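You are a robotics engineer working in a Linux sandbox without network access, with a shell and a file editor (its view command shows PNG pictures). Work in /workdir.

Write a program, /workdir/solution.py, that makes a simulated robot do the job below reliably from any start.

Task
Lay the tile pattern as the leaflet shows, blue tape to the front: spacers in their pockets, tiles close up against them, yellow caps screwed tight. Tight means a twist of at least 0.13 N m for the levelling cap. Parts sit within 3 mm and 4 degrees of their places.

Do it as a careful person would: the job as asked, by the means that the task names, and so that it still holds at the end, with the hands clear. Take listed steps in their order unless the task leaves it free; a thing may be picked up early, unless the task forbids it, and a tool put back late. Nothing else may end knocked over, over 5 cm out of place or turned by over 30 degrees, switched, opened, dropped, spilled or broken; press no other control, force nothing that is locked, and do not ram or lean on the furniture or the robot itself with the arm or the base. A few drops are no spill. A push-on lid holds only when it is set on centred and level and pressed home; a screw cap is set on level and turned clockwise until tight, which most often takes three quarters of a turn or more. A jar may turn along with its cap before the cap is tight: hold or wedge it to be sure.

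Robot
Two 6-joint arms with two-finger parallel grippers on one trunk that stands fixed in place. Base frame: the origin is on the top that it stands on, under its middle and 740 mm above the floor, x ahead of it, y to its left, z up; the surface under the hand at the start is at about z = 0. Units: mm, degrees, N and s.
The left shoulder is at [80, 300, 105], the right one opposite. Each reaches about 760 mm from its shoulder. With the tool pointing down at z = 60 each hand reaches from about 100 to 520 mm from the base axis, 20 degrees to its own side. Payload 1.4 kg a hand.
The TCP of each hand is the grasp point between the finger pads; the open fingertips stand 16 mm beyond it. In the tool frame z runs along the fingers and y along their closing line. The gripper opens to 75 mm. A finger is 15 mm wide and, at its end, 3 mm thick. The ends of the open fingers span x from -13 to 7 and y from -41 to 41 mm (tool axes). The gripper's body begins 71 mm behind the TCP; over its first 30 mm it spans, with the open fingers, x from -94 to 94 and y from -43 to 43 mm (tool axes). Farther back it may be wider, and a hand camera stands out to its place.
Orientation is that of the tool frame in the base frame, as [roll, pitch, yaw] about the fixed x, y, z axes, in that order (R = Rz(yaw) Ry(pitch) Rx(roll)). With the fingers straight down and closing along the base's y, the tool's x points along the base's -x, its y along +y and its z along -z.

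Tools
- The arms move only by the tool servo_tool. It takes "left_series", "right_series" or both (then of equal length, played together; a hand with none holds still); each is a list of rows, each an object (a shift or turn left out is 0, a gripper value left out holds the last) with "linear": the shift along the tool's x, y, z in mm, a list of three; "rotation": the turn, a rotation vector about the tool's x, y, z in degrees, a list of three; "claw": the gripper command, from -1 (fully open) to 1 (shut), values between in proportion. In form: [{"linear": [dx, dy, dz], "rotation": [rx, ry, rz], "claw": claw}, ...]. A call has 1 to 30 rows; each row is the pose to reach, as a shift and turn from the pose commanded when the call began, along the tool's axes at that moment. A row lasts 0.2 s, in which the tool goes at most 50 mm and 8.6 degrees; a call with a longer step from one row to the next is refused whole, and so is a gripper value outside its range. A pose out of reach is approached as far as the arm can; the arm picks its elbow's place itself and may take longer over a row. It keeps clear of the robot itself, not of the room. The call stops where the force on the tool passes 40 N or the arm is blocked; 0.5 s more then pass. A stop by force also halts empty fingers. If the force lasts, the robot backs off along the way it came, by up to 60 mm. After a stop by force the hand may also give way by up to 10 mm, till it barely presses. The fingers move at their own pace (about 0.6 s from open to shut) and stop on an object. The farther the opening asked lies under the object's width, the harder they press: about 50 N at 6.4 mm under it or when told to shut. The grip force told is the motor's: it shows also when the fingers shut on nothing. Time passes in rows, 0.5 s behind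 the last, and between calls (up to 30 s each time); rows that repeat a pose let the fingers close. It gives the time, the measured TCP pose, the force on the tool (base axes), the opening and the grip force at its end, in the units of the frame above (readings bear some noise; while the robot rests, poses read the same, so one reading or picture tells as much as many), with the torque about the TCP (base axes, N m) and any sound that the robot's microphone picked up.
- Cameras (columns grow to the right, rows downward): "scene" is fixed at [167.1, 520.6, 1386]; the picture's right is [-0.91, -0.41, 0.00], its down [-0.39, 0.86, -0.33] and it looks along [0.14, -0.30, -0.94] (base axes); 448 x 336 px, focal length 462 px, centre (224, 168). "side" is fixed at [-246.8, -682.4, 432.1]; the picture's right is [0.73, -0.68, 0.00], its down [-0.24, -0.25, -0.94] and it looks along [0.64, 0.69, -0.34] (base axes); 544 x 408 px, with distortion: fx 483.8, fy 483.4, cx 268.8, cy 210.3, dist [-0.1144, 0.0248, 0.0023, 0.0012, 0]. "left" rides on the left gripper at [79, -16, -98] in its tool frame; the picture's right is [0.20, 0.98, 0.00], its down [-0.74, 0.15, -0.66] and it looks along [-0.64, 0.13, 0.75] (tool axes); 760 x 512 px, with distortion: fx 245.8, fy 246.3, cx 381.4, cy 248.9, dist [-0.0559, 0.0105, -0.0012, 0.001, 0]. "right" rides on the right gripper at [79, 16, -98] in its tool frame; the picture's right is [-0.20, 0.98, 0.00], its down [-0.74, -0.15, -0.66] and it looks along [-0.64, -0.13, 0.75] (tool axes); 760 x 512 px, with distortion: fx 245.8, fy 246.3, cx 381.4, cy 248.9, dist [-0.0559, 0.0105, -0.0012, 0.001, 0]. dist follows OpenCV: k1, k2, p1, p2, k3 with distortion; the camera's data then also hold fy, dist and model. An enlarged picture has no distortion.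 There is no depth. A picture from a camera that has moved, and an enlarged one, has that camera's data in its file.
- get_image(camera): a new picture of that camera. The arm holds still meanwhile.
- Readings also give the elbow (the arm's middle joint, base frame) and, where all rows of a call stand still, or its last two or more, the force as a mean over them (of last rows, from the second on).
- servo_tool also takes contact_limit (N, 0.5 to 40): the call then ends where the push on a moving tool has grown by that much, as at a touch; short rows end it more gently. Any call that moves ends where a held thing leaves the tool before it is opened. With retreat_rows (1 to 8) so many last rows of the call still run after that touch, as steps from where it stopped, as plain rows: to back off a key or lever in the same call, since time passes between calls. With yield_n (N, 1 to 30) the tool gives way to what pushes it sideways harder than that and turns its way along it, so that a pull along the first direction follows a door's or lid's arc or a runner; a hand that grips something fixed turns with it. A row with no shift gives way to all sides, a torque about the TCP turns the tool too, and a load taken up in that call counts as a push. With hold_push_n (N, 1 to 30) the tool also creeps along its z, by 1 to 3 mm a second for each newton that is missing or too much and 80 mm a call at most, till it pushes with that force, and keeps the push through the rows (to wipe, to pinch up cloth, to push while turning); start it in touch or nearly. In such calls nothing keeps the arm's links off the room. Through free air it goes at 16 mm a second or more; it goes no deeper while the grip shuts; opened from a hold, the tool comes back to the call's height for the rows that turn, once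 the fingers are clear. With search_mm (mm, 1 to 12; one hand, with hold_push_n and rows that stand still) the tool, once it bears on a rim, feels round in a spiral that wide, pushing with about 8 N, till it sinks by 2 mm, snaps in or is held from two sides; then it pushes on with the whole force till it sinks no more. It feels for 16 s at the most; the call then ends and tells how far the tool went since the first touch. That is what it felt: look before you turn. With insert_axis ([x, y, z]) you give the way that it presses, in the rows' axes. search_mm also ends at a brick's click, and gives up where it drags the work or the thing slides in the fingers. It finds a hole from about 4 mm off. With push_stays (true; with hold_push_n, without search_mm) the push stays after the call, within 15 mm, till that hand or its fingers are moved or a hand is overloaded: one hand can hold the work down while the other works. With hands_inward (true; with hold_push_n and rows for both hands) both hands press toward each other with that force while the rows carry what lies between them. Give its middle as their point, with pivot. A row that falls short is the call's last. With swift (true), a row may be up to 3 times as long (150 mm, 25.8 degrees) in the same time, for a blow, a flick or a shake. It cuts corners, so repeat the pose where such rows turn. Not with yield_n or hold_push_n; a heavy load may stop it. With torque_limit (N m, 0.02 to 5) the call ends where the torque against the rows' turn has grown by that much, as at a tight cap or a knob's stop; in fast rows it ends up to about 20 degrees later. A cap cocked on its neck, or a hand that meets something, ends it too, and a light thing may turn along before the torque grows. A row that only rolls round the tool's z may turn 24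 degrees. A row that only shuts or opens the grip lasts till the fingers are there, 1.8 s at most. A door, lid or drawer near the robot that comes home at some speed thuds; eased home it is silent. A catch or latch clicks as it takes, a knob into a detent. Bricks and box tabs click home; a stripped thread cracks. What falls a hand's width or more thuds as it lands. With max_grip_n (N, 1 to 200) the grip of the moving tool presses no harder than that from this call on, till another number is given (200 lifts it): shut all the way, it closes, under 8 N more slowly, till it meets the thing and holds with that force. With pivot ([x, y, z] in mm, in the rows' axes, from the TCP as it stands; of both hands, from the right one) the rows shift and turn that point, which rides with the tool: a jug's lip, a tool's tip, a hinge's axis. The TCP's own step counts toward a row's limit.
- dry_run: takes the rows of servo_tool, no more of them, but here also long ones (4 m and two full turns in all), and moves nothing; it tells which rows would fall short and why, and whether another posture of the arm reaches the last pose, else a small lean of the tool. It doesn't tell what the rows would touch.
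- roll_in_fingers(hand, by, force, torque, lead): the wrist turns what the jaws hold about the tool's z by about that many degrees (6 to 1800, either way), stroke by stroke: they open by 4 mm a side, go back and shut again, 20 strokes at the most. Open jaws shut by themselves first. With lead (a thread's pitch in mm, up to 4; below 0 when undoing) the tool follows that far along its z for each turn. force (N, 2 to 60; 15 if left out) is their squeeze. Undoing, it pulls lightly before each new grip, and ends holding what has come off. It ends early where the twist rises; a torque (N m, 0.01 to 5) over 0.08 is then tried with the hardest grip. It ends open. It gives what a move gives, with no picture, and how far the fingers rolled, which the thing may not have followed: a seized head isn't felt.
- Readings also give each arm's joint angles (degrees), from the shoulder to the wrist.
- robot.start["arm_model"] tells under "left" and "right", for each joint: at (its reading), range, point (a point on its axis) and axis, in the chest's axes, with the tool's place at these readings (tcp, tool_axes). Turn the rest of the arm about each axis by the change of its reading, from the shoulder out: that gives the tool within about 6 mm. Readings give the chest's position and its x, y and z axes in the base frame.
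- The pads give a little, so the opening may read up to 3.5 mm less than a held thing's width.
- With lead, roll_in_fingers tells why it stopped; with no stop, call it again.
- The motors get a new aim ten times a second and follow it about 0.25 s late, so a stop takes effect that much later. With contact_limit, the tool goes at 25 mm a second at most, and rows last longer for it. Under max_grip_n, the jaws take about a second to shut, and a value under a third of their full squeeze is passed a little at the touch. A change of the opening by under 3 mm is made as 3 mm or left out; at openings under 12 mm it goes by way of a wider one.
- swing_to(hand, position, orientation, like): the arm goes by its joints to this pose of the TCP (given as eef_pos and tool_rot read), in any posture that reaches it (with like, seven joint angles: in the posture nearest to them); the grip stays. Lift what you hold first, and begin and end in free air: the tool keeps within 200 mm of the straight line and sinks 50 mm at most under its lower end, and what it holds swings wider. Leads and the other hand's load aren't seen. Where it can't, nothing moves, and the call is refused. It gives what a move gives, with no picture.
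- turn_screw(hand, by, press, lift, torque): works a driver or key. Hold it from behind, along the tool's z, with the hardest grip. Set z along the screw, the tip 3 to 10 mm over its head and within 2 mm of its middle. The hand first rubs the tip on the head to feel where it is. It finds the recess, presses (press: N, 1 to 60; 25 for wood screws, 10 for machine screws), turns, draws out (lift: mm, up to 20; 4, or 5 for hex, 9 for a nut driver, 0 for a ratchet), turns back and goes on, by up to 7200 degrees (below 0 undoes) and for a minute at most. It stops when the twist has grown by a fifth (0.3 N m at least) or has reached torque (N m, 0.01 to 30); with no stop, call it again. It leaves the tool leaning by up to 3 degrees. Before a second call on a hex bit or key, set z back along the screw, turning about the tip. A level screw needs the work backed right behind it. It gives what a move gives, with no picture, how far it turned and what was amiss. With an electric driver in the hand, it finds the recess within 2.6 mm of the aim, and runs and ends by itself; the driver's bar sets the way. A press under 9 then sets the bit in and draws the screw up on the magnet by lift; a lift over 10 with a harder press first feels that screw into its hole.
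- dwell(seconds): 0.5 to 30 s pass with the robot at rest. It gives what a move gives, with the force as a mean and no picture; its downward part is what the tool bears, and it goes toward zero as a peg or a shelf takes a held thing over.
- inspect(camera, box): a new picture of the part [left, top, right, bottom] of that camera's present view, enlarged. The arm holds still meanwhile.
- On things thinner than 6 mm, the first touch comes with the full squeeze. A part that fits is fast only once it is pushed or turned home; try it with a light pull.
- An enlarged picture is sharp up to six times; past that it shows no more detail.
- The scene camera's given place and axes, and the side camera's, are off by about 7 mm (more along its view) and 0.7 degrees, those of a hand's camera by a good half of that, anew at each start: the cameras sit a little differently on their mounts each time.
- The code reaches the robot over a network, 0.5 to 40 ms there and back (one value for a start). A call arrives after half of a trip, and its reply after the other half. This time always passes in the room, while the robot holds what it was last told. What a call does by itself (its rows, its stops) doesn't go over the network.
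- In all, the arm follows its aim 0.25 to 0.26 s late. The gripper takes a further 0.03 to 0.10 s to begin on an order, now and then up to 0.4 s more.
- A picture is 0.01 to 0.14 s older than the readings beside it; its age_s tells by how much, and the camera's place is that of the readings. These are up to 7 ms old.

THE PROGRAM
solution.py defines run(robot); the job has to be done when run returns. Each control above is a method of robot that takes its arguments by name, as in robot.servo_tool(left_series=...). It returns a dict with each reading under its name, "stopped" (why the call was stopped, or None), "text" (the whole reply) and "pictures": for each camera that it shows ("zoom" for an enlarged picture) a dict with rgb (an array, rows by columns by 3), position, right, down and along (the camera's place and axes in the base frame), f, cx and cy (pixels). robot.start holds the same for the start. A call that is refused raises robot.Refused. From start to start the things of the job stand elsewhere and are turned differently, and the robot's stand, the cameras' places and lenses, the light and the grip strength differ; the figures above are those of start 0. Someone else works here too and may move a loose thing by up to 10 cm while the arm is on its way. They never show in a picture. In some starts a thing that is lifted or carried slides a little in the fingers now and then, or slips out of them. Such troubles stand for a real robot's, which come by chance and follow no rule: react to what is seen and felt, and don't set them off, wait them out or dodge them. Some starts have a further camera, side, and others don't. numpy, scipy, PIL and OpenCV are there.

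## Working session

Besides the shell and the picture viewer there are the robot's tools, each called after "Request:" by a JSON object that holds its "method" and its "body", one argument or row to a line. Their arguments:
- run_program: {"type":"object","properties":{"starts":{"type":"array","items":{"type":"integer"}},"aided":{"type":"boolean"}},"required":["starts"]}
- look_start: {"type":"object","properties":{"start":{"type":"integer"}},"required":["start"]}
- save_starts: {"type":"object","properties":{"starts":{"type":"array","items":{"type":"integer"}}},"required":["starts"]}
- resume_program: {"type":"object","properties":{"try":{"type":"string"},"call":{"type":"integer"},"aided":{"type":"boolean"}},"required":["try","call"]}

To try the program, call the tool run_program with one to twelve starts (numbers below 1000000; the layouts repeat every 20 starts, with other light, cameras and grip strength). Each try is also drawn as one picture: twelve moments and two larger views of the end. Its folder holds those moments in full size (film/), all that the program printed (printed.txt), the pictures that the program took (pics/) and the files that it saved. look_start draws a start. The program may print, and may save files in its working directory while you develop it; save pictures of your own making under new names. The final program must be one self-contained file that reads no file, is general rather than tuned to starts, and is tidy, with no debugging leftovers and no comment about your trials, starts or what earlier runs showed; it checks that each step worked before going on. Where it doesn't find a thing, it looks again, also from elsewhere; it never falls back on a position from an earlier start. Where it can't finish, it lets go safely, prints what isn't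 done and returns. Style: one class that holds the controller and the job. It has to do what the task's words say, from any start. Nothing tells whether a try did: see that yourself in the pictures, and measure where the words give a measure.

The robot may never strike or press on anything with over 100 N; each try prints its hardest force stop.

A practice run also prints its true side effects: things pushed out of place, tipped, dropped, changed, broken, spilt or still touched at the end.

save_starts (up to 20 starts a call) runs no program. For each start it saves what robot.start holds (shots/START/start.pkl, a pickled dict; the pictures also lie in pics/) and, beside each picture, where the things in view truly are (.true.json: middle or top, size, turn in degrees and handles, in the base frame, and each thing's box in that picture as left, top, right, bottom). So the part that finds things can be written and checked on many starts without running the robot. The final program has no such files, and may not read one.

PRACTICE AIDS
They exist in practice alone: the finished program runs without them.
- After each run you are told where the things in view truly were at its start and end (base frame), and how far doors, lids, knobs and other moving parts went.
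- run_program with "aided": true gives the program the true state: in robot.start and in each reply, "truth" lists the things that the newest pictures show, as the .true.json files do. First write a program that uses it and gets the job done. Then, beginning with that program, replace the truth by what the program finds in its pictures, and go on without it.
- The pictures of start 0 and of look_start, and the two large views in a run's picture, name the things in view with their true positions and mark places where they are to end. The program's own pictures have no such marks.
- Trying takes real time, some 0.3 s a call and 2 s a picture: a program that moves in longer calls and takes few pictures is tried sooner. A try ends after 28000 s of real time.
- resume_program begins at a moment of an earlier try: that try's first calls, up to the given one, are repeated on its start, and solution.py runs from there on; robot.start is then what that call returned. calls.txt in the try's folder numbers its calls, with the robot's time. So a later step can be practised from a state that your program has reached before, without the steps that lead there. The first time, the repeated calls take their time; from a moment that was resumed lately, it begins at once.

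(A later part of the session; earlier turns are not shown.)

```bash
cd /workdir; ls; wc -l src/*; ls runs | tail -20; diff -r tmp/src_022 src | head -150
```

```text
__pycache__
dev
pics
runs
shots
solution.py
src
start0
tmp
  121 src/a_head.py
  144 src/b_shapes.py
  347 src/c_vision.py
  157 src/d_kin.py
  143 src/e_motion.py
  230 src/f_look.py
  105 src/g_plan.py
  295 src/h_work.py
    4 src/z_run.py
 1546 total
019_start109
019_start111
020_start202
020_start204
020_start206
020_start208
020_start212
020_start216
021_start2
021_start5
021_start7
022_start305
022_start307
022_start310
022_start313
022_start314
022_start315
023_start5
024_start2
025_start7
diff -r tmp/src_022/a_head.py src/a_head.py
13a14
> from scipy.linalg import eigh
diff -r tmp/src_022/b_shapes.py src/b_shapes.py
69c69
<     return shape(edges, [solid(flange, circle(19, 1), waist), solid(waist, top)], [(12.8, 8, 12.8, 23)])
---
>     return shape(edges, [solid(flange, circle(19, 1), waist), solid(waist, top)], [(19, 1, 12.55, 8), (12.8, 8, 12.8, 23)])
diff -r tmp/src_022/c_vision.py src/c_vision.py
126c126
<             columns.append((slopes, window, marks.weights, *crossings(view, pixels, ways, window, marks.signs)))
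---
>             columns.append((slopes, ways, window, marks.weights, *crossings(view, pixels, ways, window, marks.signs)))
129c129
<         slopes, window, weights, places, strengths = (np.concatenate(column) for column in zip(*columns))
---
>         slopes, ways, window, weights, places, strengths = (np.concatenate(column) for column in zip(*columns))
141,142c141,143
<     return Record(pose=guess @ twist(offset), offset=offset, quality=quality, seen=seen, doubt=np.sqrt(np.diag(inv(information))),
<                   merit=quality * seen ** 0.3 * np.exp(-0.02 * np.square(offset / spread).sum()))
---
>     weakest = eigh(ways.T * support @ ways, ways.T * weights @ ways + np.eye(2), eigvals_only=True)[0]
>     return Record(pose=guess @ twist(offset), offset=offset, doubt=np.sqrt(np.diag(inv(information))), seen=seen, quality=quality,
>                   weakest=weakest, merit=quality * seen ** 0.3 * np.exp(-0.02 * np.square(offset / spread).sum()))
168a170,203
> 
> 
> def attitudes(kind):
>     """Turns that cover the ways in which a dropped part may lie."""
>     step, most, rolls = {"spacer": (20, 120, span(34, 22.5) + 11), "cap": (18, 180, [0]), "tile": (12, 36, span(12, 6))}[kind]
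>     turns = []
>     for tilt in np.arange(0, most + 1, step):
>         ways = np.linspace(0, 2 * np.pi, int(360 * np.sin(np.radians(tilt)) / step) + 1, endpoint=False)
>         turns += [twist([0, 0, 0, tilt * np.cos(way), tilt * np.sin(way), 0]) @ frame(yaw=roll) for way in ways for roll in rolls]
>     return turns
> 
> 
> def locate_fallen(view, kind, guess):
>     """The best fit of a part in any attitude, with its middle near the line of sight through that of the guess."""
>     middle = frame(z=0.4 * HEIGHT[kind])
>     pieces, centre = [(SHAPES[kind], inv(middle))], guess @ middle
>     ray = centre[:3, 3] - view.pose[:3, 3]
>     scale, across = view.focal[0] / norm(ray), np.linalg.svd(ray[None])[2][1:]
>     steps = grid(span(18, 2), span(18, 2), [0, 14])
>     shifts = twist(np.c_[steps[:, :2] @ across + steps[:, 2:] * ray / ray[2], 0 * steps])
>     starts = []
>     for turn in attitudes(kind):
>         marks = outline(view, pieces, centre @ turn, 3 * scale)
>         if len(marks.points) > 10:
>             scores = agreement(view, marks, shifts @ centre @ turn, scale) * marks.weights.sum() ** 0.3
>             starts.append((scores.max(), shifts[scores.argmax()] @ centre @ turn))
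>     spread = [10, 10, 10, 15, 15, 0.01 if kind == "cap" else 15]
>     starts = [start for _, start in sorted(starts, key=lambda start: -start[0])[:24]]
>     fits = [refine([view], pieces, start, spread, (3.5, 2.5, 1.7, 1.1, 0.7), spacing=8) for start in starts]
>     fit = max(filter(None, fits), key=lambda fit: fit.merit * fit.weakest, default=None)
>     fit = fit and refine([view], pieces, fit.pose, spread, (1.5, 1, 0.7, 0.5))
>     if fit:
>         fit.pose = fit.pose @ inv(middle)
>     return fit
```

```bash
cd /workdir; cat src/a_head.py src/b_shapes.py src/c_vision.py
```

```text
"""Lays the tile pattern of the leaflet: spacers, three rows of tiles, levelling caps.

Each part is found by fitting its edges to the hand cameras' pictures. The arms are first calibrated
on the backer board; every grip and every placement is then steered by pictures taken close by.
Units are mm and degrees. Poses are 4 x 4 matrices; a part's origin is the middle of its underside,
the board's is the middle of its face, with x along the tape and the tape on the side of -y.
"""
import itertools
from types import SimpleNamespace as Record

import cv2
import numpy as np
from numpy.linalg import inv, norm
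from scipy.linalg import eigh
from scipy.ndimage import gaussian_filter1d
from scipy.optimize import least_squares, linear_sum_assignment
from scipy.spatial import ConvexHull
from scipy.spatial.transform import Rotation

HANDS = ("left", "right")
SIDE = {"left": 1, "right": -1}
DOWN = np.diag([-1.0, 1.0, -1.0, 1.0])

# The kit.
PATTERN = {"middle": ("green", "cream", "red"), "back": ("green", "red", "cream"), "front": ("red", "green", "cream")}
ROW_AT = {"middle": 0, "back": 54, "front": -54}
COLUMN_AT = (-104, 0, 104)
POCKETS = [(u, v) for u in (-52, 52) for v in (-27, 27)]
POCKET_DEPTH = 4
BOARD_THICKNESS = 12
RACK_HEIGHT = 6
HEIGHT = {"spacer": 40, "tile": 9, "cap": 24}
CAP_SEAT = 10.1
CAP_PITCH = 2.5
CAP_TWIST = 0.165
STOCK = {"spacer": 4, "cap": 4, "green": 3, "red": 3, "cream": 3}

# Grips: the width between the fingers, the tips' height over the part's underside, the openings before and after,
# the headings that the hand may have, and how many turns of the part look alike.
GRIP = {"spacer": Record(width=8, tips=22, wide=34, loose=24, headings=np.arange(0, 360, 15), alike=4),
        "tile": Record(width=50, tips=1.5, wide=75, loose=56, headings=np.array([0, 180]), alike=2),
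        "cap": Record(width=25.5, tips=10.5, wide=52, loose=38, headings=np.arange(0, 360, 15), alike=24)}
LEANS = np.array([0, 4, 8, 12, 16, 20])

# The arms.
JOINTS = [0, 1, 3, 4, 5, 6]
FRICTION = np.array([0.15, 0.43, 0.25, 0.28, 0.28, 0.25])
BACKLASH = np.array([0.13, 0.05, 0.02, 0.02, 0.05, 0.04])
SWERVE = np.array([0.3, 0, 0, 0, 0.5, 0.5])
MID_POSTURE = np.array([0, 25, 80, 75, 90, 0])
MODEL_SPREAD = np.r_[[3] * 6, [1] * 6, [1.5] * 3, 3, 3, 3, 0.5, 0.5, 0.1, 1, 1, 1, 0.4, 0.4, 0.4]
FULL_OPENING = 75
FINGERTIP = 16
# A finger's cross-sections in the tool's frame: z, the x of its far edge, its thickness.
FINGER = np.array([(-75, -70, 29), (-52, -62, 29), (-10, -28, 7.2), (16, -5, 2.7)])
# The postures from which an arm looks at the board: turn, lean, roll, height, distance before the middle.
POSTURES = [(0, 8, 0, 125, 0), (50, 5, 8, 125, 0), (20, 3, 0, 70, 50), (100, 15, -6, 90, 30), (55, 22, -8, 70, 20),
            (5, 25, 8, 110, 0), (-45, 5, -8, 80, 30), (-95, 10, 5, 100, 20)]


# Poses

def twist(vectors):
    """Poses from rows of a shift and a rotation vector."""
    vectors = np.asarray(vectors, float)
    flat = vectors.reshape(-1, 6)
    poses = np.tile(np.eye(4), (len(flat), 1, 1))
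    poses[:, :3, :3] = Rotation.from_rotvec(flat[:, 3:], degrees=True).as_matrix()
    poses[:, :3, 3] = flat[:, :3]
    return poses.reshape(vectors.shape[:-1] + (4, 4))


def untwist(poses):
    return np.concatenate([poses[..., :3, 3], Rotation.from_matrix(poses[..., :3, :3]).as_rotvec(degrees=True)], -1)


def frame(x=0.0, y=0.0, z=0.0, yaw=0.0):
    return twist([x, y, z, 0, 0, yaw])


def pitched(angle):
    return twist([0, 0, 0, 0, angle, 0])


def apply(pose, points):
    return np.asarray(points, float) @ pose[:3, :3].T + pose[:3, 3]


def bearing(vector):
    return np.degrees(np.arctan2(vector[..., 1], vector[..., 0]))


def yaw_of(pose):
    return bearing(pose[..., :3, 0])


def tilt_of(pose):
    return np.degrees(np.arccos(np.clip(pose[2, 2], -1, 1)))


def wrap(angle, period=360):
    return (angle + period / 2) % period - period / 2


def levelled(pose, z=None, yaw=None):
    return frame(*pose[:2, 3], pose[2, 3] if z is None else z, yaw_of(pose) if yaw is None else yaw)


def between(first, second, count):
    """Poses on the straight way from first to second, without the first."""
    return first @ twist(np.linspace(0, 1, count + 1)[1:, None] * untwist(inv(first) @ second))


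def grid(*axes):
    return np.stack(np.meshgrid(*axes, indexing="ij"), -1).reshape(-1, len(axes)).astype(float)


def span(half, step):
    return np.arange(-(half // step), half // step + 1) * step


# Shapes: straight edges, the flanks of round bodies, and convex solids that hide what lies behind them

def solid(*rings, grow=-0.15):
    planes = np.unique(np.round(ConvexHull(np.concatenate(rings)).equations, 4), axis=0)
    planes[:, 3] -= grow
    return planes


def rectangle(a, b, z, x=0.0, y=0.0):
    return np.array([[x - a, y - b, z], [x + a, y - b, z], [x + a, y + b, z], [x - a, y + b, z]], float)


def octagon(a, b, cut, z):
    half = np.array([[-a + cut, -b], [a - cut, -b], [a, -b + cut], [a, b - cut]])
    return np.c_[np.r_[half, -half], np.full(8, z)]


def circle(radius, z, count=24):
    angles = np.arange(count) * 2 * np.pi / count
    return np.c_[radius * np.cos(angles), radius * np.sin(angles), np.full(count, z)]


def lines(starts, ends, weight=1.0, sign=0):
    """Edges; sign is 1 if the picture is brighter to their left, -1 if darker, 0 if that is unknown."""
    return [np.r_[a, b, weight, sign] for a, b in zip(starts, ends)]


def loop(ring, weight=1.0, sign=0):
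    return lines(ring, np.roll(ring, -1, 0), weight, sign)


def shape(edges, solids, flanks=()):
    cloud = [np.linspace(edge[:3], edge[3:6], int(norm(edge[3:6] - edge[:3]) / 7) + 1, endpoint=False) for edge in edges]
    return Record(edges=np.array(edges), solids=solids, flanks=flanks, cloud=np.concatenate(cloud))


def board_shape():
    a, b = 168, 115
    edges = loop(rectangle(a, b, 0), sign=1) + loop(rectangle(a, b, -BOARD_THICKNESS), 0.3)
    edges += loop(rectangle(50, 6, 0.2, y=-107), sign=-1)
    solids = [solid(rectangle(a, b, -POCKET_DEPTH - 0.1), rectangle(a, b, -BOARD_THICKNESS))]
    for x in (-161, 161):
        top, foot = rectangle(5, 90, 9.2, x), rectangle(5, 90, 0, x)
        edges += loop(top) + loop(foot, 0.7) + lines(top, foot)
        solids.append(solid(top, foot))
    for x, y in POCKETS:
        edges += loop(rectangle(12.5, 12.5, 0, x, y), sign=-1) + loop(rectangle(12.5, 12.5, -POCKET_DEPTH, x, y), 0.7)
    for low, high in ((-a, -64.5), (-39.5, 39.5), (64.5, a)):
        solids.append(solid(*[rectangle((high - low) / 2, b, z, x=(low + high) / 2) for z in (0, -BOARD_THICKNESS)]))
    for low, high in ((-b, -39.5), (-14.5, 14.5), (39.5, b)):
        solids.append(solid(*[rectangle(a, (high - low) / 2, z, y=(low + high) / 2) for z in (0, -BOARD_THICKNESS)]))
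    return shape(edges, solids)


def spacer_shape():
    top, foot = rectangle(12, 12, 3.9), rectangle(12, 12, 2.1)
    edges = loop(top) + loop(foot, 0.4) + loop(circle(2.75, 40, 12), 0.7)
    solids = [solid(top, foot), solid(circle(3.95, 3.9, 12), circle(3.95, 36.1, 12), circle(2.75, 40, 12))]
    for yaw in (0, 90):
        root, shoulder, crest = (apply(frame(yaw=yaw), rectangle(12, w, z)) for w, z in ((1.6, 3.9), (1.6, 10.7), (0.45, 12.45)))
        edges += loop(root, 0.6) + loop(shoulder, 0.6) + loop(crest, 0.6) + lines(root, shoulder)
        solids.append(solid(root, shoulder, crest))
    return shape(edges, solids, [(3.95, 12.5, 3.95, 36.1), (3.95, 36.1, 2.75, 40)])


def cap_shape():
    flange, waist, top = circle(19, 0), circle(12.55, 8), circle(12.55, 24)
    edges = loop(flange) + loop(waist, 0.5) + loop(top) + loop(circle(4.45, 24, 16))
    return shape(edges, [solid(flange, circle(19, 1), waist), solid(waist, top)], [(19, 1, 12.55, 8), (12.8, 8, 12.8, 23)])


def tile_shape():
    foot, glaze, brow = (octagon(50, 25, 3.5, z) for z in (1.2, 4.8, 7.7))
    top = octagon(49.05, 24.05, 3.5, 9)
    return shape(loop(foot) + loop(glaze, 0.7) + loop(brow, 0.7) + loop(top, 0.7), [solid(foot, brow, top)])


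def finger_shape(opening):
    """The dark outline of the two fingertips, in the tool's frame."""
    edges = []
    for side in (-1, 1):
        rim = np.array([[7, 7, -9.6], [6.6, 3.6, 11], [6.5, 2.65, 15.7], [5.5, 0.35, 16], [-4.8, 0.35, 16],
                        [-7.8, 0.35, 13], [-12.6, 0.3, 7.4], [-17.5, 0.3, 1.7]])
        rim[:, 1] = side * (rim[:, 1] + opening / 2)
        edges += lines(rim[:-1], rim[1:], sign=-side)
    return shape(edges, [])


def gripper_solids(opening):
    solids = [solid(rectangle(45, 70, -55, -37), rectangle(45, 70, -200, -37), grow=1)]
    for side in (-1, 1):
        rings = [rectangle((7 - far) / 2, thick / 2, z, (7 + far) / 2, side * (opening + thick) / 2) for z, far, thick in FINGER]
        solids += [solid(a, b, grow=1) for a, b in zip(rings, rings[1:])]
    return solids


def in_the_way(hands, opening, points, margin):
    """For each pose of the hand, whether one of the points is this near to the gripper or between its fingers."""
    x, y, z = ((points - hands[:, None, :3, 3]) @ hands[:, :3, :3]).transpose(2, 0, 1)
    far, thick = (np.interp(z, FINGER[:, 0], column) for column in FINGER.T[1:])
    fingers = (z < FINGERTIP + margin) & (far - margin < x) & (x < 7 + margin) & (np.abs(y) < opening / 2 + thick + margin)
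    return (fingers | (z < margin - 71) & (np.abs(x) < 100) & (np.abs(y) < 75)).any(1)


def grips_on(kind):
    """The hand's poses in a part's frame, by heading and lean."""
    grip = GRIP[kind]
    turns, leans = twist(np.outer(grip.headings, np.eye(6)[5])), twist(np.outer(-LEANS, np.eye(6)[4]))
    return turns[:, None] @ frame(x=-6, z=grip.tips) @ leans @ DOWN @ frame(x=-7, z=-FINGERTIP)


SHAPES = {"board": board_shape(), "spacer": spacer_shape(), "cap": cap_shape(), "tile": tile_shape()}


def posed(solids, pose):
    back = inv(pose)
    return [planes @ back for planes in solids]


def flank_edges(body, eye):
    """The lines along which the eye sees the round parts of a body end."""
    edges = []
    for r0, z0, r1, z1 in body.flanks:
        cosine = (r0 + (r1 - r0) * (eye[2] - z0) / (z1 - z0)) / max(norm(eye[:2]), 1e-6)
        if abs(cosine) < 1:
            angles = np.arctan2(eye[1], eye[0]) + np.array([-1, 1]) * np.arccos(cosine)
            rays = np.c_[np.cos(angles), np.sin(angles), [0, 0]]
            edges += lines(r0 * rays + [0, 0, z0], r1 * rays + [0, 0, z1])
    return np.array(edges).reshape(-1, 8)


def hidden(eye, points, solids):
    result = np.zeros(len(points), bool)
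    for planes in solids:
        start = planes[:, :3] @ eye + planes[:, 3]
        end = points @ planes[:, :3].T + planes[:, 3]
        with np.errstate(divide="ignore", invalid="ignore"):
            crossing = start / (start - end)
        enters = np.where((start > 0) & (end <= 0), crossing, 0).max(1)
        leaves = np.where((start <= 0) & (end > 0), crossing, 1).min(1)
        result |= (enters < leaves) & ~((start > 0) & (end > 0)).any(1)
    return result


# Fitting shapes to pictures

def camera_pose(picture):
    pose = np.eye(4)
    pose[:3, :3] = Rotation.from_matrix(np.c_[picture["right"], picture["down"], picture["along"]]).as_matrix()
    pose[:3, 3] = picture["position"]
    return pose


def make_view(picture, pose, solids=()):
    """A picture with the pose of its camera and the solids (in the camera's frame) that block part of it."""
    image = cv2.GaussianBlur(np.asarray(picture["rgb"], np.float32), (0, 0), 0.6)
    return Record(image=image, pose=pose, solids=list(solids), maps={}, size=np.array(image.shape[1::-1]),
                  focal=np.array([picture["f"], picture.get("fy", picture["f"])], float),
                  centre=np.array([picture["cx"], picture["cy"]], float), dist=picture.get("dist"))


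def project(view, points):
    """Pixels of points that are given in the camera's frame."""
    depth = np.maximum(points[..., 2], 1e-3)
    x, y = points[..., 0] / depth, points[..., 1] / depth
    if view.dist is not None:
        k1, k2, p1, p2 = (float(k) for k in view.dist[:4])
        r2 = np.minimum(x * x + y * y, 6)
        gain = 1 + k1 * r2 + k2 * r2 * r2
        x, y = x * gain + 2 * p1 * x * y + p2 * (r2 + 2 * x * x), y * gain + p1 * (r2 + 2 * y * y) + 2 * p2 * x * y
    return np.stack([x, y], -1) * view.focal.astype(points.dtype) + view.centre.astype(points.dtype)


def in_sight(view, points, blockers=()):
    """Which of these points the picture shows."""
    local = apply(inv(view.pose), points)
    pixels = project(view, local)
    seen = (local[:, 2] > 20) & (norm(local[:, :2], axis=1) < 2.3 * local[:, 2])
    seen &= (pixels > 3).all(1) & (pixels < view.size - 3).all(1)
    seen[seen] = ~hidden(np.zeros(3), local[seen], view.solids) & ~hidden(view.pose[:3, 3], points[seen], blockers)
    return seen


def outline(view, pieces, pose, spacing=4, blockers=()):
    """Visible points on the edges of a body made of (shape, pose in the body) pieces."""
    to_camera = inv(view.pose) @ pose
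    eye = inv(to_camera)[:3, 3]
    edges, solids = [], []
    for body, place in pieces:
        own = np.r_[body.edges, flank_edges(body, apply(inv(place), eye))]
        edges.append(np.c_[apply(place, own[:, :3]), apply(place, own[:, 3:6]), own[:, 6:]])
        solids += posed(body.solids, place)
    edges = np.concatenate(edges)
    starts, steps = edges[:, :3], edges[:, 3:6] - edges[:, :3]
    lengths = norm(project(view, apply(to_camera, starts + steps)) - project(view, apply(to_camera, starts)), axis=1)
    counts = np.clip(np.round(lengths / spacing), 1, 60).astype(int)
    index = np.repeat(np.arange(len(edges)), counts)
    along = (np.arange(len(index)) - np.repeat(np.cumsum(counts) - counts, counts) + 0.5) / counts[index]
    points = starts[index] + along[:, None] * steps[index]
    seen = in_sight(view, apply(pose, points), blockers)
    seen[seen] = ~hidden(eye, points[seen], solids)
    index = index[seen]
    weights = edges[index, 6] * np.minimum(lengths[index] / spacing, 1)
    return Record(points=points[seen], ways=steps[index] / norm(steps[index], axis=1)[:, None], weights=weights,
                  signs=edges[index, 7], index=index)


def edge_map(view, blur):
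    """Strength and direction of the picture's edges, as vectors of twice their angle."""
    if not view.maps:
        smooth = cv2.GaussianBlur(view.image, (0, 0), 0.7)
        gx, gy = cv2.Sobel(smooth, -1, 1, 0) / 8, cv2.Sobel(smooth, -1, 0, 1) / 8
        xx, yy, xy = (gx * gx).sum(2), (gy * gy).sum(2), (gx * gy).sum(2)
        view.maps[0] = np.dstack([xx - yy, 2 * xy]) / (xx + yy + 40)[..., None]
    if blur not in view.maps:
        view.maps[blur] = cv2.GaussianBlur(view.maps[0], (0, 0), blur)
    return view.maps[blur]


def agreement(view, marks, poses, blur):
    """How well an outline lies along the picture's edges at each of these poses."""
    field = edge_map(view, round(max(blur, 0.5), 1))
    points, ahead = marks.points.astype(np.float32), (marks.points + 0.5 * marks.ways).astype(np.float32)
    scores = []
< truncated lines 346-350 >
... project(view, ahead @ turn + shift) - pixels
        dx, dy = way[..., 0], way[..., 1]
        found = cv2.remap(field, pixels - 0.5, None, cv2.INTER_LINEAR)
        match = ((dy * dy - dx * dx) * found[..., 0] - 2 * dx * dy * found[..., 1]) / (dx * dx + dy * dy + 1e-9)
        scores.append(match @ marks.weights / marks.weights.sum())
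    return np.concatenate(scores)


def crossings(view, pixels, ways, reach, signs):
    """Offsets and strengths of the picture's edges on short lines across the outline."""
    across = np.c_[ways[:, 1], -ways[:, 0]]
    step, ticks = np.maximum(reach / 16, 0.4), np.arange(-20, 21)
    spots = pixels[:, None, None] + (step[:, None] * ticks)[:, :, None, None] * across[:, None, None]
    spots = (spots + np.array([-1.3, 0, 1.3])[:, None] * ways[:, None, None] - 0.5).astype(np.float32)
    colours = cv2.remap(view.image, spots.reshape(len(pixels), -1, 2), None, cv2.INTER_LINEAR, borderMode=cv2.BORDER_REPLICATE)
    colours = colours.reshape(len(pixels), len(ticks), 3, 3).mean(2)
    slope = gaussian_filter1d(colours, 1.2, axis=1, order=1, mode="nearest") / np.minimum(step, 1)[:, None, None]
    steep = norm(slope, axis=2) * (signs[:, None] * slope.sum(2) >= 0)
    before, here, after = steep[:, :-2], steep[:, 1:-1], steep[:, 2:]
    peak = (here > before) & (here >= after)
    fraction = np.where(peak, 0.5 * (before - after) / np.minimum(before - 2 * here + after, -1e-6), 0)
    return (ticks[1:-1] + fraction) * step[:, None], np.where(peak, here * here / (here * here + 36), 0)


def refine(views, pieces, guess, spread, reaches, offset=np.zeros(6), blockers=(), spacing=4):
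    """Moves a body from guess (known within spread) onto the edges that lie within each reach in turn."""
    prior = np.diag(1 / np.square(np.array(spread, float)))
    for reach in reaches:
        pose, nudged = guess @ twist(offset), guess @ twist(offset + 0.01 * np.eye(6))
        columns = []
        for view in views:
            marks, to_camera = outline(view, pieces, pose, spacing, blockers), inv(view.pose)
            if len(marks.points) < 6:
                continue
            local = apply(to_camera @ pose, marks.points)
            pixels = project(view, local)
            ways = project(view, apply(to_camera @ pose, marks.points + 0.1 * marks.ways)) - pixels
            ways /= norm(ways, axis=1)[:, None] + 1e-12
            moves = np.stack([project(view, apply(to_camera @ other, marks.points)) - pixels for other in nudged], -1)
            slopes = (moves[:, 0] * ways[:, 1:] - moves[:, 1] * ways[:, :1]) / 0.01
            window = np.maximum(reach * view.focal[0] / local[:, 2], 2.0)
            columns.append((slopes, ways, window, marks.weights, *crossings(view, pixels, ways, window, marks.signs)))
        if not columns:
            return None
        slopes, ways, window, weights, places, strengths = (np.concatenate(column) for column in zip(*columns))
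        change, rows = np.zeros(6), np.arange(len(slopes))
        for shrink in (0.6, 0.45, 0.33, 0.25):
            width = np.maximum(window * shrink, 0.6)
            votes = strengths * np.exp(-0.5 * ((places - (slopes @ change)[:, None]) / width[:, None]) ** 2)
            best = votes.argmax(1)
            support = votes[rows, best] * weights
            trust = support / (2 * width) ** 2
            information = slopes.T @ (slopes * trust[:, None]) + prior
            change = np.linalg.solve(information, slopes.T @ (trust * places[rows, best]) - prior @ offset)
        offset = offset + change
    quality, seen = support.sum() / weights.sum(), weights.sum()
    weakest = eigh(ways.T * support @ ways, ways.T * weights @ ways + np.eye(2), eigvals_only=True)[0]
    return Record(pose=guess @ twist(offset), offset=offset, doubt=np.sqrt(np.diag(inv(information))), seen=seen, quality=quality,
                  weakest=weakest, merit=quality * seen ** 0.3 * np.exp(-0.02 * np.square(offset / spread).sum()))


def locate(views, pieces, guess, offsets, grain, spread, blockers=(), tries=4, finest=0.5):
    """The best fit that begins at one of these offsets from guess, which lie about grain apart."""
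    view = views[0]
    scale = view.focal[0] / norm(guess[:3, 3] - view.pose[:3, 3])
    marks = outline(view, pieces, guess, max(6, 2 * scale), blockers)
    if len(marks.points) < 10:
        return None
    poses = guess @ twist(offsets)
    reaches = np.geomspace(max(1.5 * grain, finest), finest, 4)
    starts, tried = [np.zeros(6)], []
    for i in np.argsort(-agreement(view, marks, poses, 0.5 * grain * scale))[:400]:
        points = apply(poses[i], marks.points)
        if len(tried) < tries and all(norm(points - other, axis=1).max() > 2.5 * grain for other in tried):
            tried.append(points)
            starts.append(offsets[i])
    return best_of(refine(views, pieces, guess, spread, reaches, start, blockers) for start in starts)


def best_of(fits):
    return max(filter(None, fits), key=lambda fit: fit.merit, default=None)


def alone(kind):
    return [(SHAPES[kind], np.eye(4))]


def attitudes(kind):
    """Turns that cover the ways in which a dropped part may lie."""
    step, most, rolls = {"spacer": (20, 120, span(34, 22.5) + 11), "cap": (18, 180, [0]), "tile": (12, 36, span(12, 6))}[kind]
    turns = []
    for tilt in np.arange(0, most + 1, step):
        ways = np.linspace(0, 2 * np.pi, int(360 * np.sin(np.radians(tilt)) / step) + 1, endpoint=False)
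        turns += [twist([0, 0, 0, tilt * np.cos(way), tilt * np.sin(way), 0]) @ frame(yaw=roll) for way in ways for roll in rolls]
    return turns


def locate_fallen(view, kind, guess):
    """The best fit of a part in any attitude, with its middle near the line of sight through that of the guess."""
    middle = frame(z=0.4 * HEIGHT[kind])
    pieces, centre = [(SHAPES[kind], inv(middle))], guess @ middle
    ray = centre[:3, 3] - view.pose[:3, 3]
    scale, across = view.focal[0] / norm(ray), np.linalg.svd(ray[None])[2][1:]
    steps = grid(span(18, 2), span(18, 2), [0, 14])
    shifts = twist(np.c_[steps[:, :2] @ across + steps[:, 2:] * ray / ray[2], 0 * steps])
    starts = []
    for turn in attitudes(kind):
        marks = outline(view, pieces, centre @ turn, 3 * scale)
        if len(marks.points) > 10:
            scores = agreement(view, marks, shifts @ centre @ turn, scale) * marks.weights.sum() ** 0.3
            starts.append((scores.max(), shifts[scores.argmax()] @ centre @ turn))
    spread = [10, 10, 10, 15, 15, 0.01 if kind == "cap" else 15]
    starts = [start for _, start in sorted(starts, key=lambda start: -start[0])[:24]]
    fits = [refine([view], pieces, start, spread, (3.5, 2.5, 1.7, 1.1, 0.7), spacing=8) for start in starts]
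    fit = max(filter(None, fits), key=lambda fit: fit.merit * fit.weakest, default=None)
    fit = fit and refine([view], pieces, fit.pose, spread, (1.5, 1, 0.7, 0.5))
    if fit:
        fit.pose = fit.pose @ inv(middle)
    return fit


def colours_at(view, points, layers=None):
    """The picture's colours at these points, or the values of three other layers of its size."""
    pixels = project(view, apply(inv(view.pose), points)).astype(np.float32).reshape(-1, points.shape[-2], 2) - 0.5
    return cv2.remap(view.image if layers is None else layers, pixels, None, cv2.INTER_LINEAR).reshape(points.shape)


def board_by_its_tape(view, level):
    """Fits the board to each blue strip that lies at about this height."""
    xs, ys = np.arange(50, 750, 2.0), np.arange(-500, 500, 2.0)
    plan = colours_at(view, grid(xs, ys, [level]).reshape(len(xs), len(ys), 3))
    blueness = (plan[..., 2] - plan[..., 0]) / (plan.sum(2) + 60)
    count, labels, stats, _ = cv2.connectedComponentsWithStats((blueness > 0.12).astype(np.uint8))
    strips = sorted(range(1, count), key=lambda i: abs(np.log(4 * stats[i, cv2.CC_STAT_AREA] / 1200)))
    fits = []
    for strip in strips[:4]:
        rows, columns = np.nonzero(labels == strip)
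        points = np.c_[xs[rows], ys[columns]]
        middle = points.mean(0)
        along = bearing(np.linalg.svd(points - middle, full_matrices=False)[2][0])
        for yaw in (along, along + 180):
            guess = frame(*middle, level, yaw) @ frame(y=107)
            offsets = grid(span(30, 5), span(15, 5), [0], [0], [0], span(9, 1.5))
            fits.append(locate([view], alone("board"), guess, offsets, 5, [30, 30, 5, 0.5, 0.5, 10], tries=2, finest=3))
    return best_of(fits)


def polish(views, pieces, fit, guess, spread, blockers=()):
    """Tries the neighbouring fits too, since edges that run close together are easily taken for one another."""
    offset, merit = fit.offset, 0
    for change in np.r_[np.zeros((1, 6)), np.eye(6)[:5], -np.eye(6)[:5]] * np.minimum(1.5, 1.5 * np.array(spread)):
        other = refine(views, pieces, guess, spread, (0.9, 0.6, 0.4), offset + change, blockers, 8)
        if other and other.merit > 1.08 * merit:
            offset, merit = other.offset, other.merit
    return refine(views, pieces, guess, spread, (0.5, 0.4), offset, blockers) or fit


def standing_out(view, poses, gap):
    """How much tiles at these poses differ from their ground, on the side where they differ least."""
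    rims = []
    for grow in (-gap, gap):
        long_sides, short_sides = grid([-1, 1], np.linspace(-38, 38, 6)), grid([-1, 1], np.linspace(-14, 14, 6))
        rims.append(np.c_[np.r_[long_sides[:, ::-1] * [1, 25 + grow], short_sides * [50 + grow, 1]], np.full(24, 8)])
    points = np.concatenate(rims) @ poses[:, :3, :3].transpose(0, 2, 1) + poses[:, None, :3, 3]
    seen = in_sight(view, points.reshape(-1, 3)).reshape(-1, 2, 4, 6).all(1)
    inner, outer = colours_at(view, points).reshape(-1, 2, 4, 6, 3).swapaxes(0, 1)
    contrast = np.where(seen, norm(inner - outer, axis=3) / (norm(inner + outer, axis=3) + 60), np.inf)
    return np.where(seen.sum(2) > 2, np.sort(contrast)[..., 2], 0).min(1)


def unevenness(view, pose):
    """How much the colour changes along a tile's face."""
    face = apply(pose, grid(span(42, 3), span(18, 6), [9]))
    seen, colours = in_sight(view, face).reshape(-1, 7), colours_at(view, face).reshape(-1, 7, 3)
    steps = norm(colours[2:] - colours[:-2], axis=2) / (norm(colours[2:] + colours[:-2], axis=2) + 60)
    return np.percentile(np.r_[steps[seen[2:] & seen[:-2]], 0], 90)


def glaze_hues(view, pose):
    """How much redder than green a tile looks at its greenest and at its reddest."""
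    face = apply(pose, grid(span(42, 7), span(18, 6), [9]))
    face = face[in_sight(view, face)]
    colours = colours_at(view, face) if len(face) > 20 else np.zeros((1, 3))
    return np.percentile((colours[:, 0] - colours[:, 1]) / (colours.sum(1) + 30), [15, 85])


def tile_likeness(view, pose):
    """What speaks for a tile at this pose, or against it, apart from its edges."""
    greenest, reddest = glaze_hues(view, pose)
    may_glare = greenest < -0.08 or reddest > 0.14
    return 1.5 * min(standing_out(view, pose[None], 4)[0], 0.12) - (1 if may_glare else 2) * unevenness(view, pose) - 0.075


def peaks(points, scores, apart, count):
    """The indices of the best points that lie apart from each other."""
    chosen, scores = [], scores.copy()
    while len(chosen) < count and len(scores) and scores.max() > 0:
        chosen.append(scores.argmax())
        scores[norm(points - points[chosen[-1]], axis=1) < apart] = 0
    return chosen


def likely_places(view, level):
    """Kinds and rough poses of what may be parts that stand at about this height."""
    xs = span(270, 3)
    points = grid(xs, xs, [level + 12]) + [*view.pose[:2, 3], 0]
    seen = in_sight(view, points) & (norm(points - view.pose[:3, 3], axis=1) < 340)
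    if seen.sum() < 100:
        return []
    plan = points.reshape(len(xs), len(xs), 3)
    red, green, blue = colours_at(view, plan).transpose(2, 0, 1)
    yellow = cv2.blur(((green - 2.2 * blue > 0.08 * red) & (green > 0.55 * red)).astype(np.float32), (11, 11)) - 0.3
    edges = edge_map(view, 0.5)
    layers = cv2.GaussianBlur(np.dstack([edges, norm(edges, axis=2)]), (0, 0), 1.5)
    dense = cv2.blur(colours_at(view, plan, layers), (8, 8))
    colouring = np.ptp([red, green, blue], axis=0) / (np.max([red, green, blue], axis=0) + 20)
    grey_corners = (dense[..., 2] - norm(dense[..., :2], axis=2)) * cv2.blur(np.clip(1.2 - 3 * colouring, 0.05, 1), (8, 8))
    places = [("cap", frame(*points[i, :2], level)) for i in peaks(points, yellow.ravel() * seen, 30, 8)]
    places += [("spacer", frame(*points[i, :2], level)) for i in peaks(points, grey_corners.ravel() * seen, 25, 8)]

    face = np.array(loop(rectangle(49.5, 24.5, 8)))
    steps, shares = face[:, 3:6] - face[:, :3], (np.arange(8)[:, None, None] + 0.5) / 8
    marks = Record(points=(face[:, :3] + shares * steps).reshape(-1, 3), weights=np.ones(32),
                   ways=np.tile(steps / norm(steps, axis=1)[:, None], (8, 1)))
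    middles = points[seen & (np.indices(red.shape) % 2 == 0).all(0).ravel()] - [0, 0, 12 - RACK_HEIGHT]
    poses = twist(np.c_[np.repeat(middles, 24, 0), np.tile(grid([0], [0], np.arange(0, 180, 7.5)), (len(middles), 1))])
    scores = agreement(view, marks, poses, 3.5)
    best = np.argsort(-scores)[:3000]
    scores = scores[best] + 0.8 * np.minimum(standing_out(view, poses[best], 8), 0.12)
    return places + [("tile", pose) for pose in poses[best[peaks(poses[best, :2, 3], scores - 0.1, 25, 12)]]]


def parts_in(view, level):
    """What a picture shows of parts, the clearest first; the doubtful ones are marked."""
    found = []
    for kind, guess in likely_places(view, level):
        turns = {"tile": span(6, 3), "spacer": span(44, 8), "cap": [0]}[kind]
        offsets = grid(span(12, 2), span(12, 2), span(8, 8), [0], [0], turns)
        fit = locate([view], alone(kind), guess, offsets, 2, [12, 12, 8, 1.5, 1.5, 0.01 if kind == "cap" else 45], tries=2, finest=1)
        if not fit or fit.seen < 15:
            continue
        likeness = fit.quality + (tile_likeness(view, fit.pose) if kind == "tile" else 0)
        if likeness > (0.38 if kind == "tile" else 0.45):
            sure = likeness > 0.5 and in_sight(view, apply(fit.pose, SHAPES[kind].cloud)).mean() > 0.8
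            found.append(Record(kind=kind, pose=fit.pose, sure=sure, clarity=likeness * fit.seen ** 0.3,
                                hues=glaze_hues(view, fit.pose), sides=[], slot=None, in_hand=None))
    return sorted(found, key=lambda part: (not part.sure, -part.clarity))


def sort_of(part):
    if part.kind != "tile":
        return part.kind
    return "green" if part.hues[0] < -0.07 else "red" if part.hues[1] > 0.11 else "cream"


def add_hues(part, hues):
    """Glare only ever hides a glaze's colour, so the strongest hues of all looks count."""
    part.hues = np.array([min(part.hues[0], hues[0]), max(part.hues[1], hues[1])])


def same_spot(first, second):
    return first.kind == second.kind and norm(first.pose[:2, 3] - second.pose[:2, 3]) < (46 if first.kind == "tile" else 20)
```

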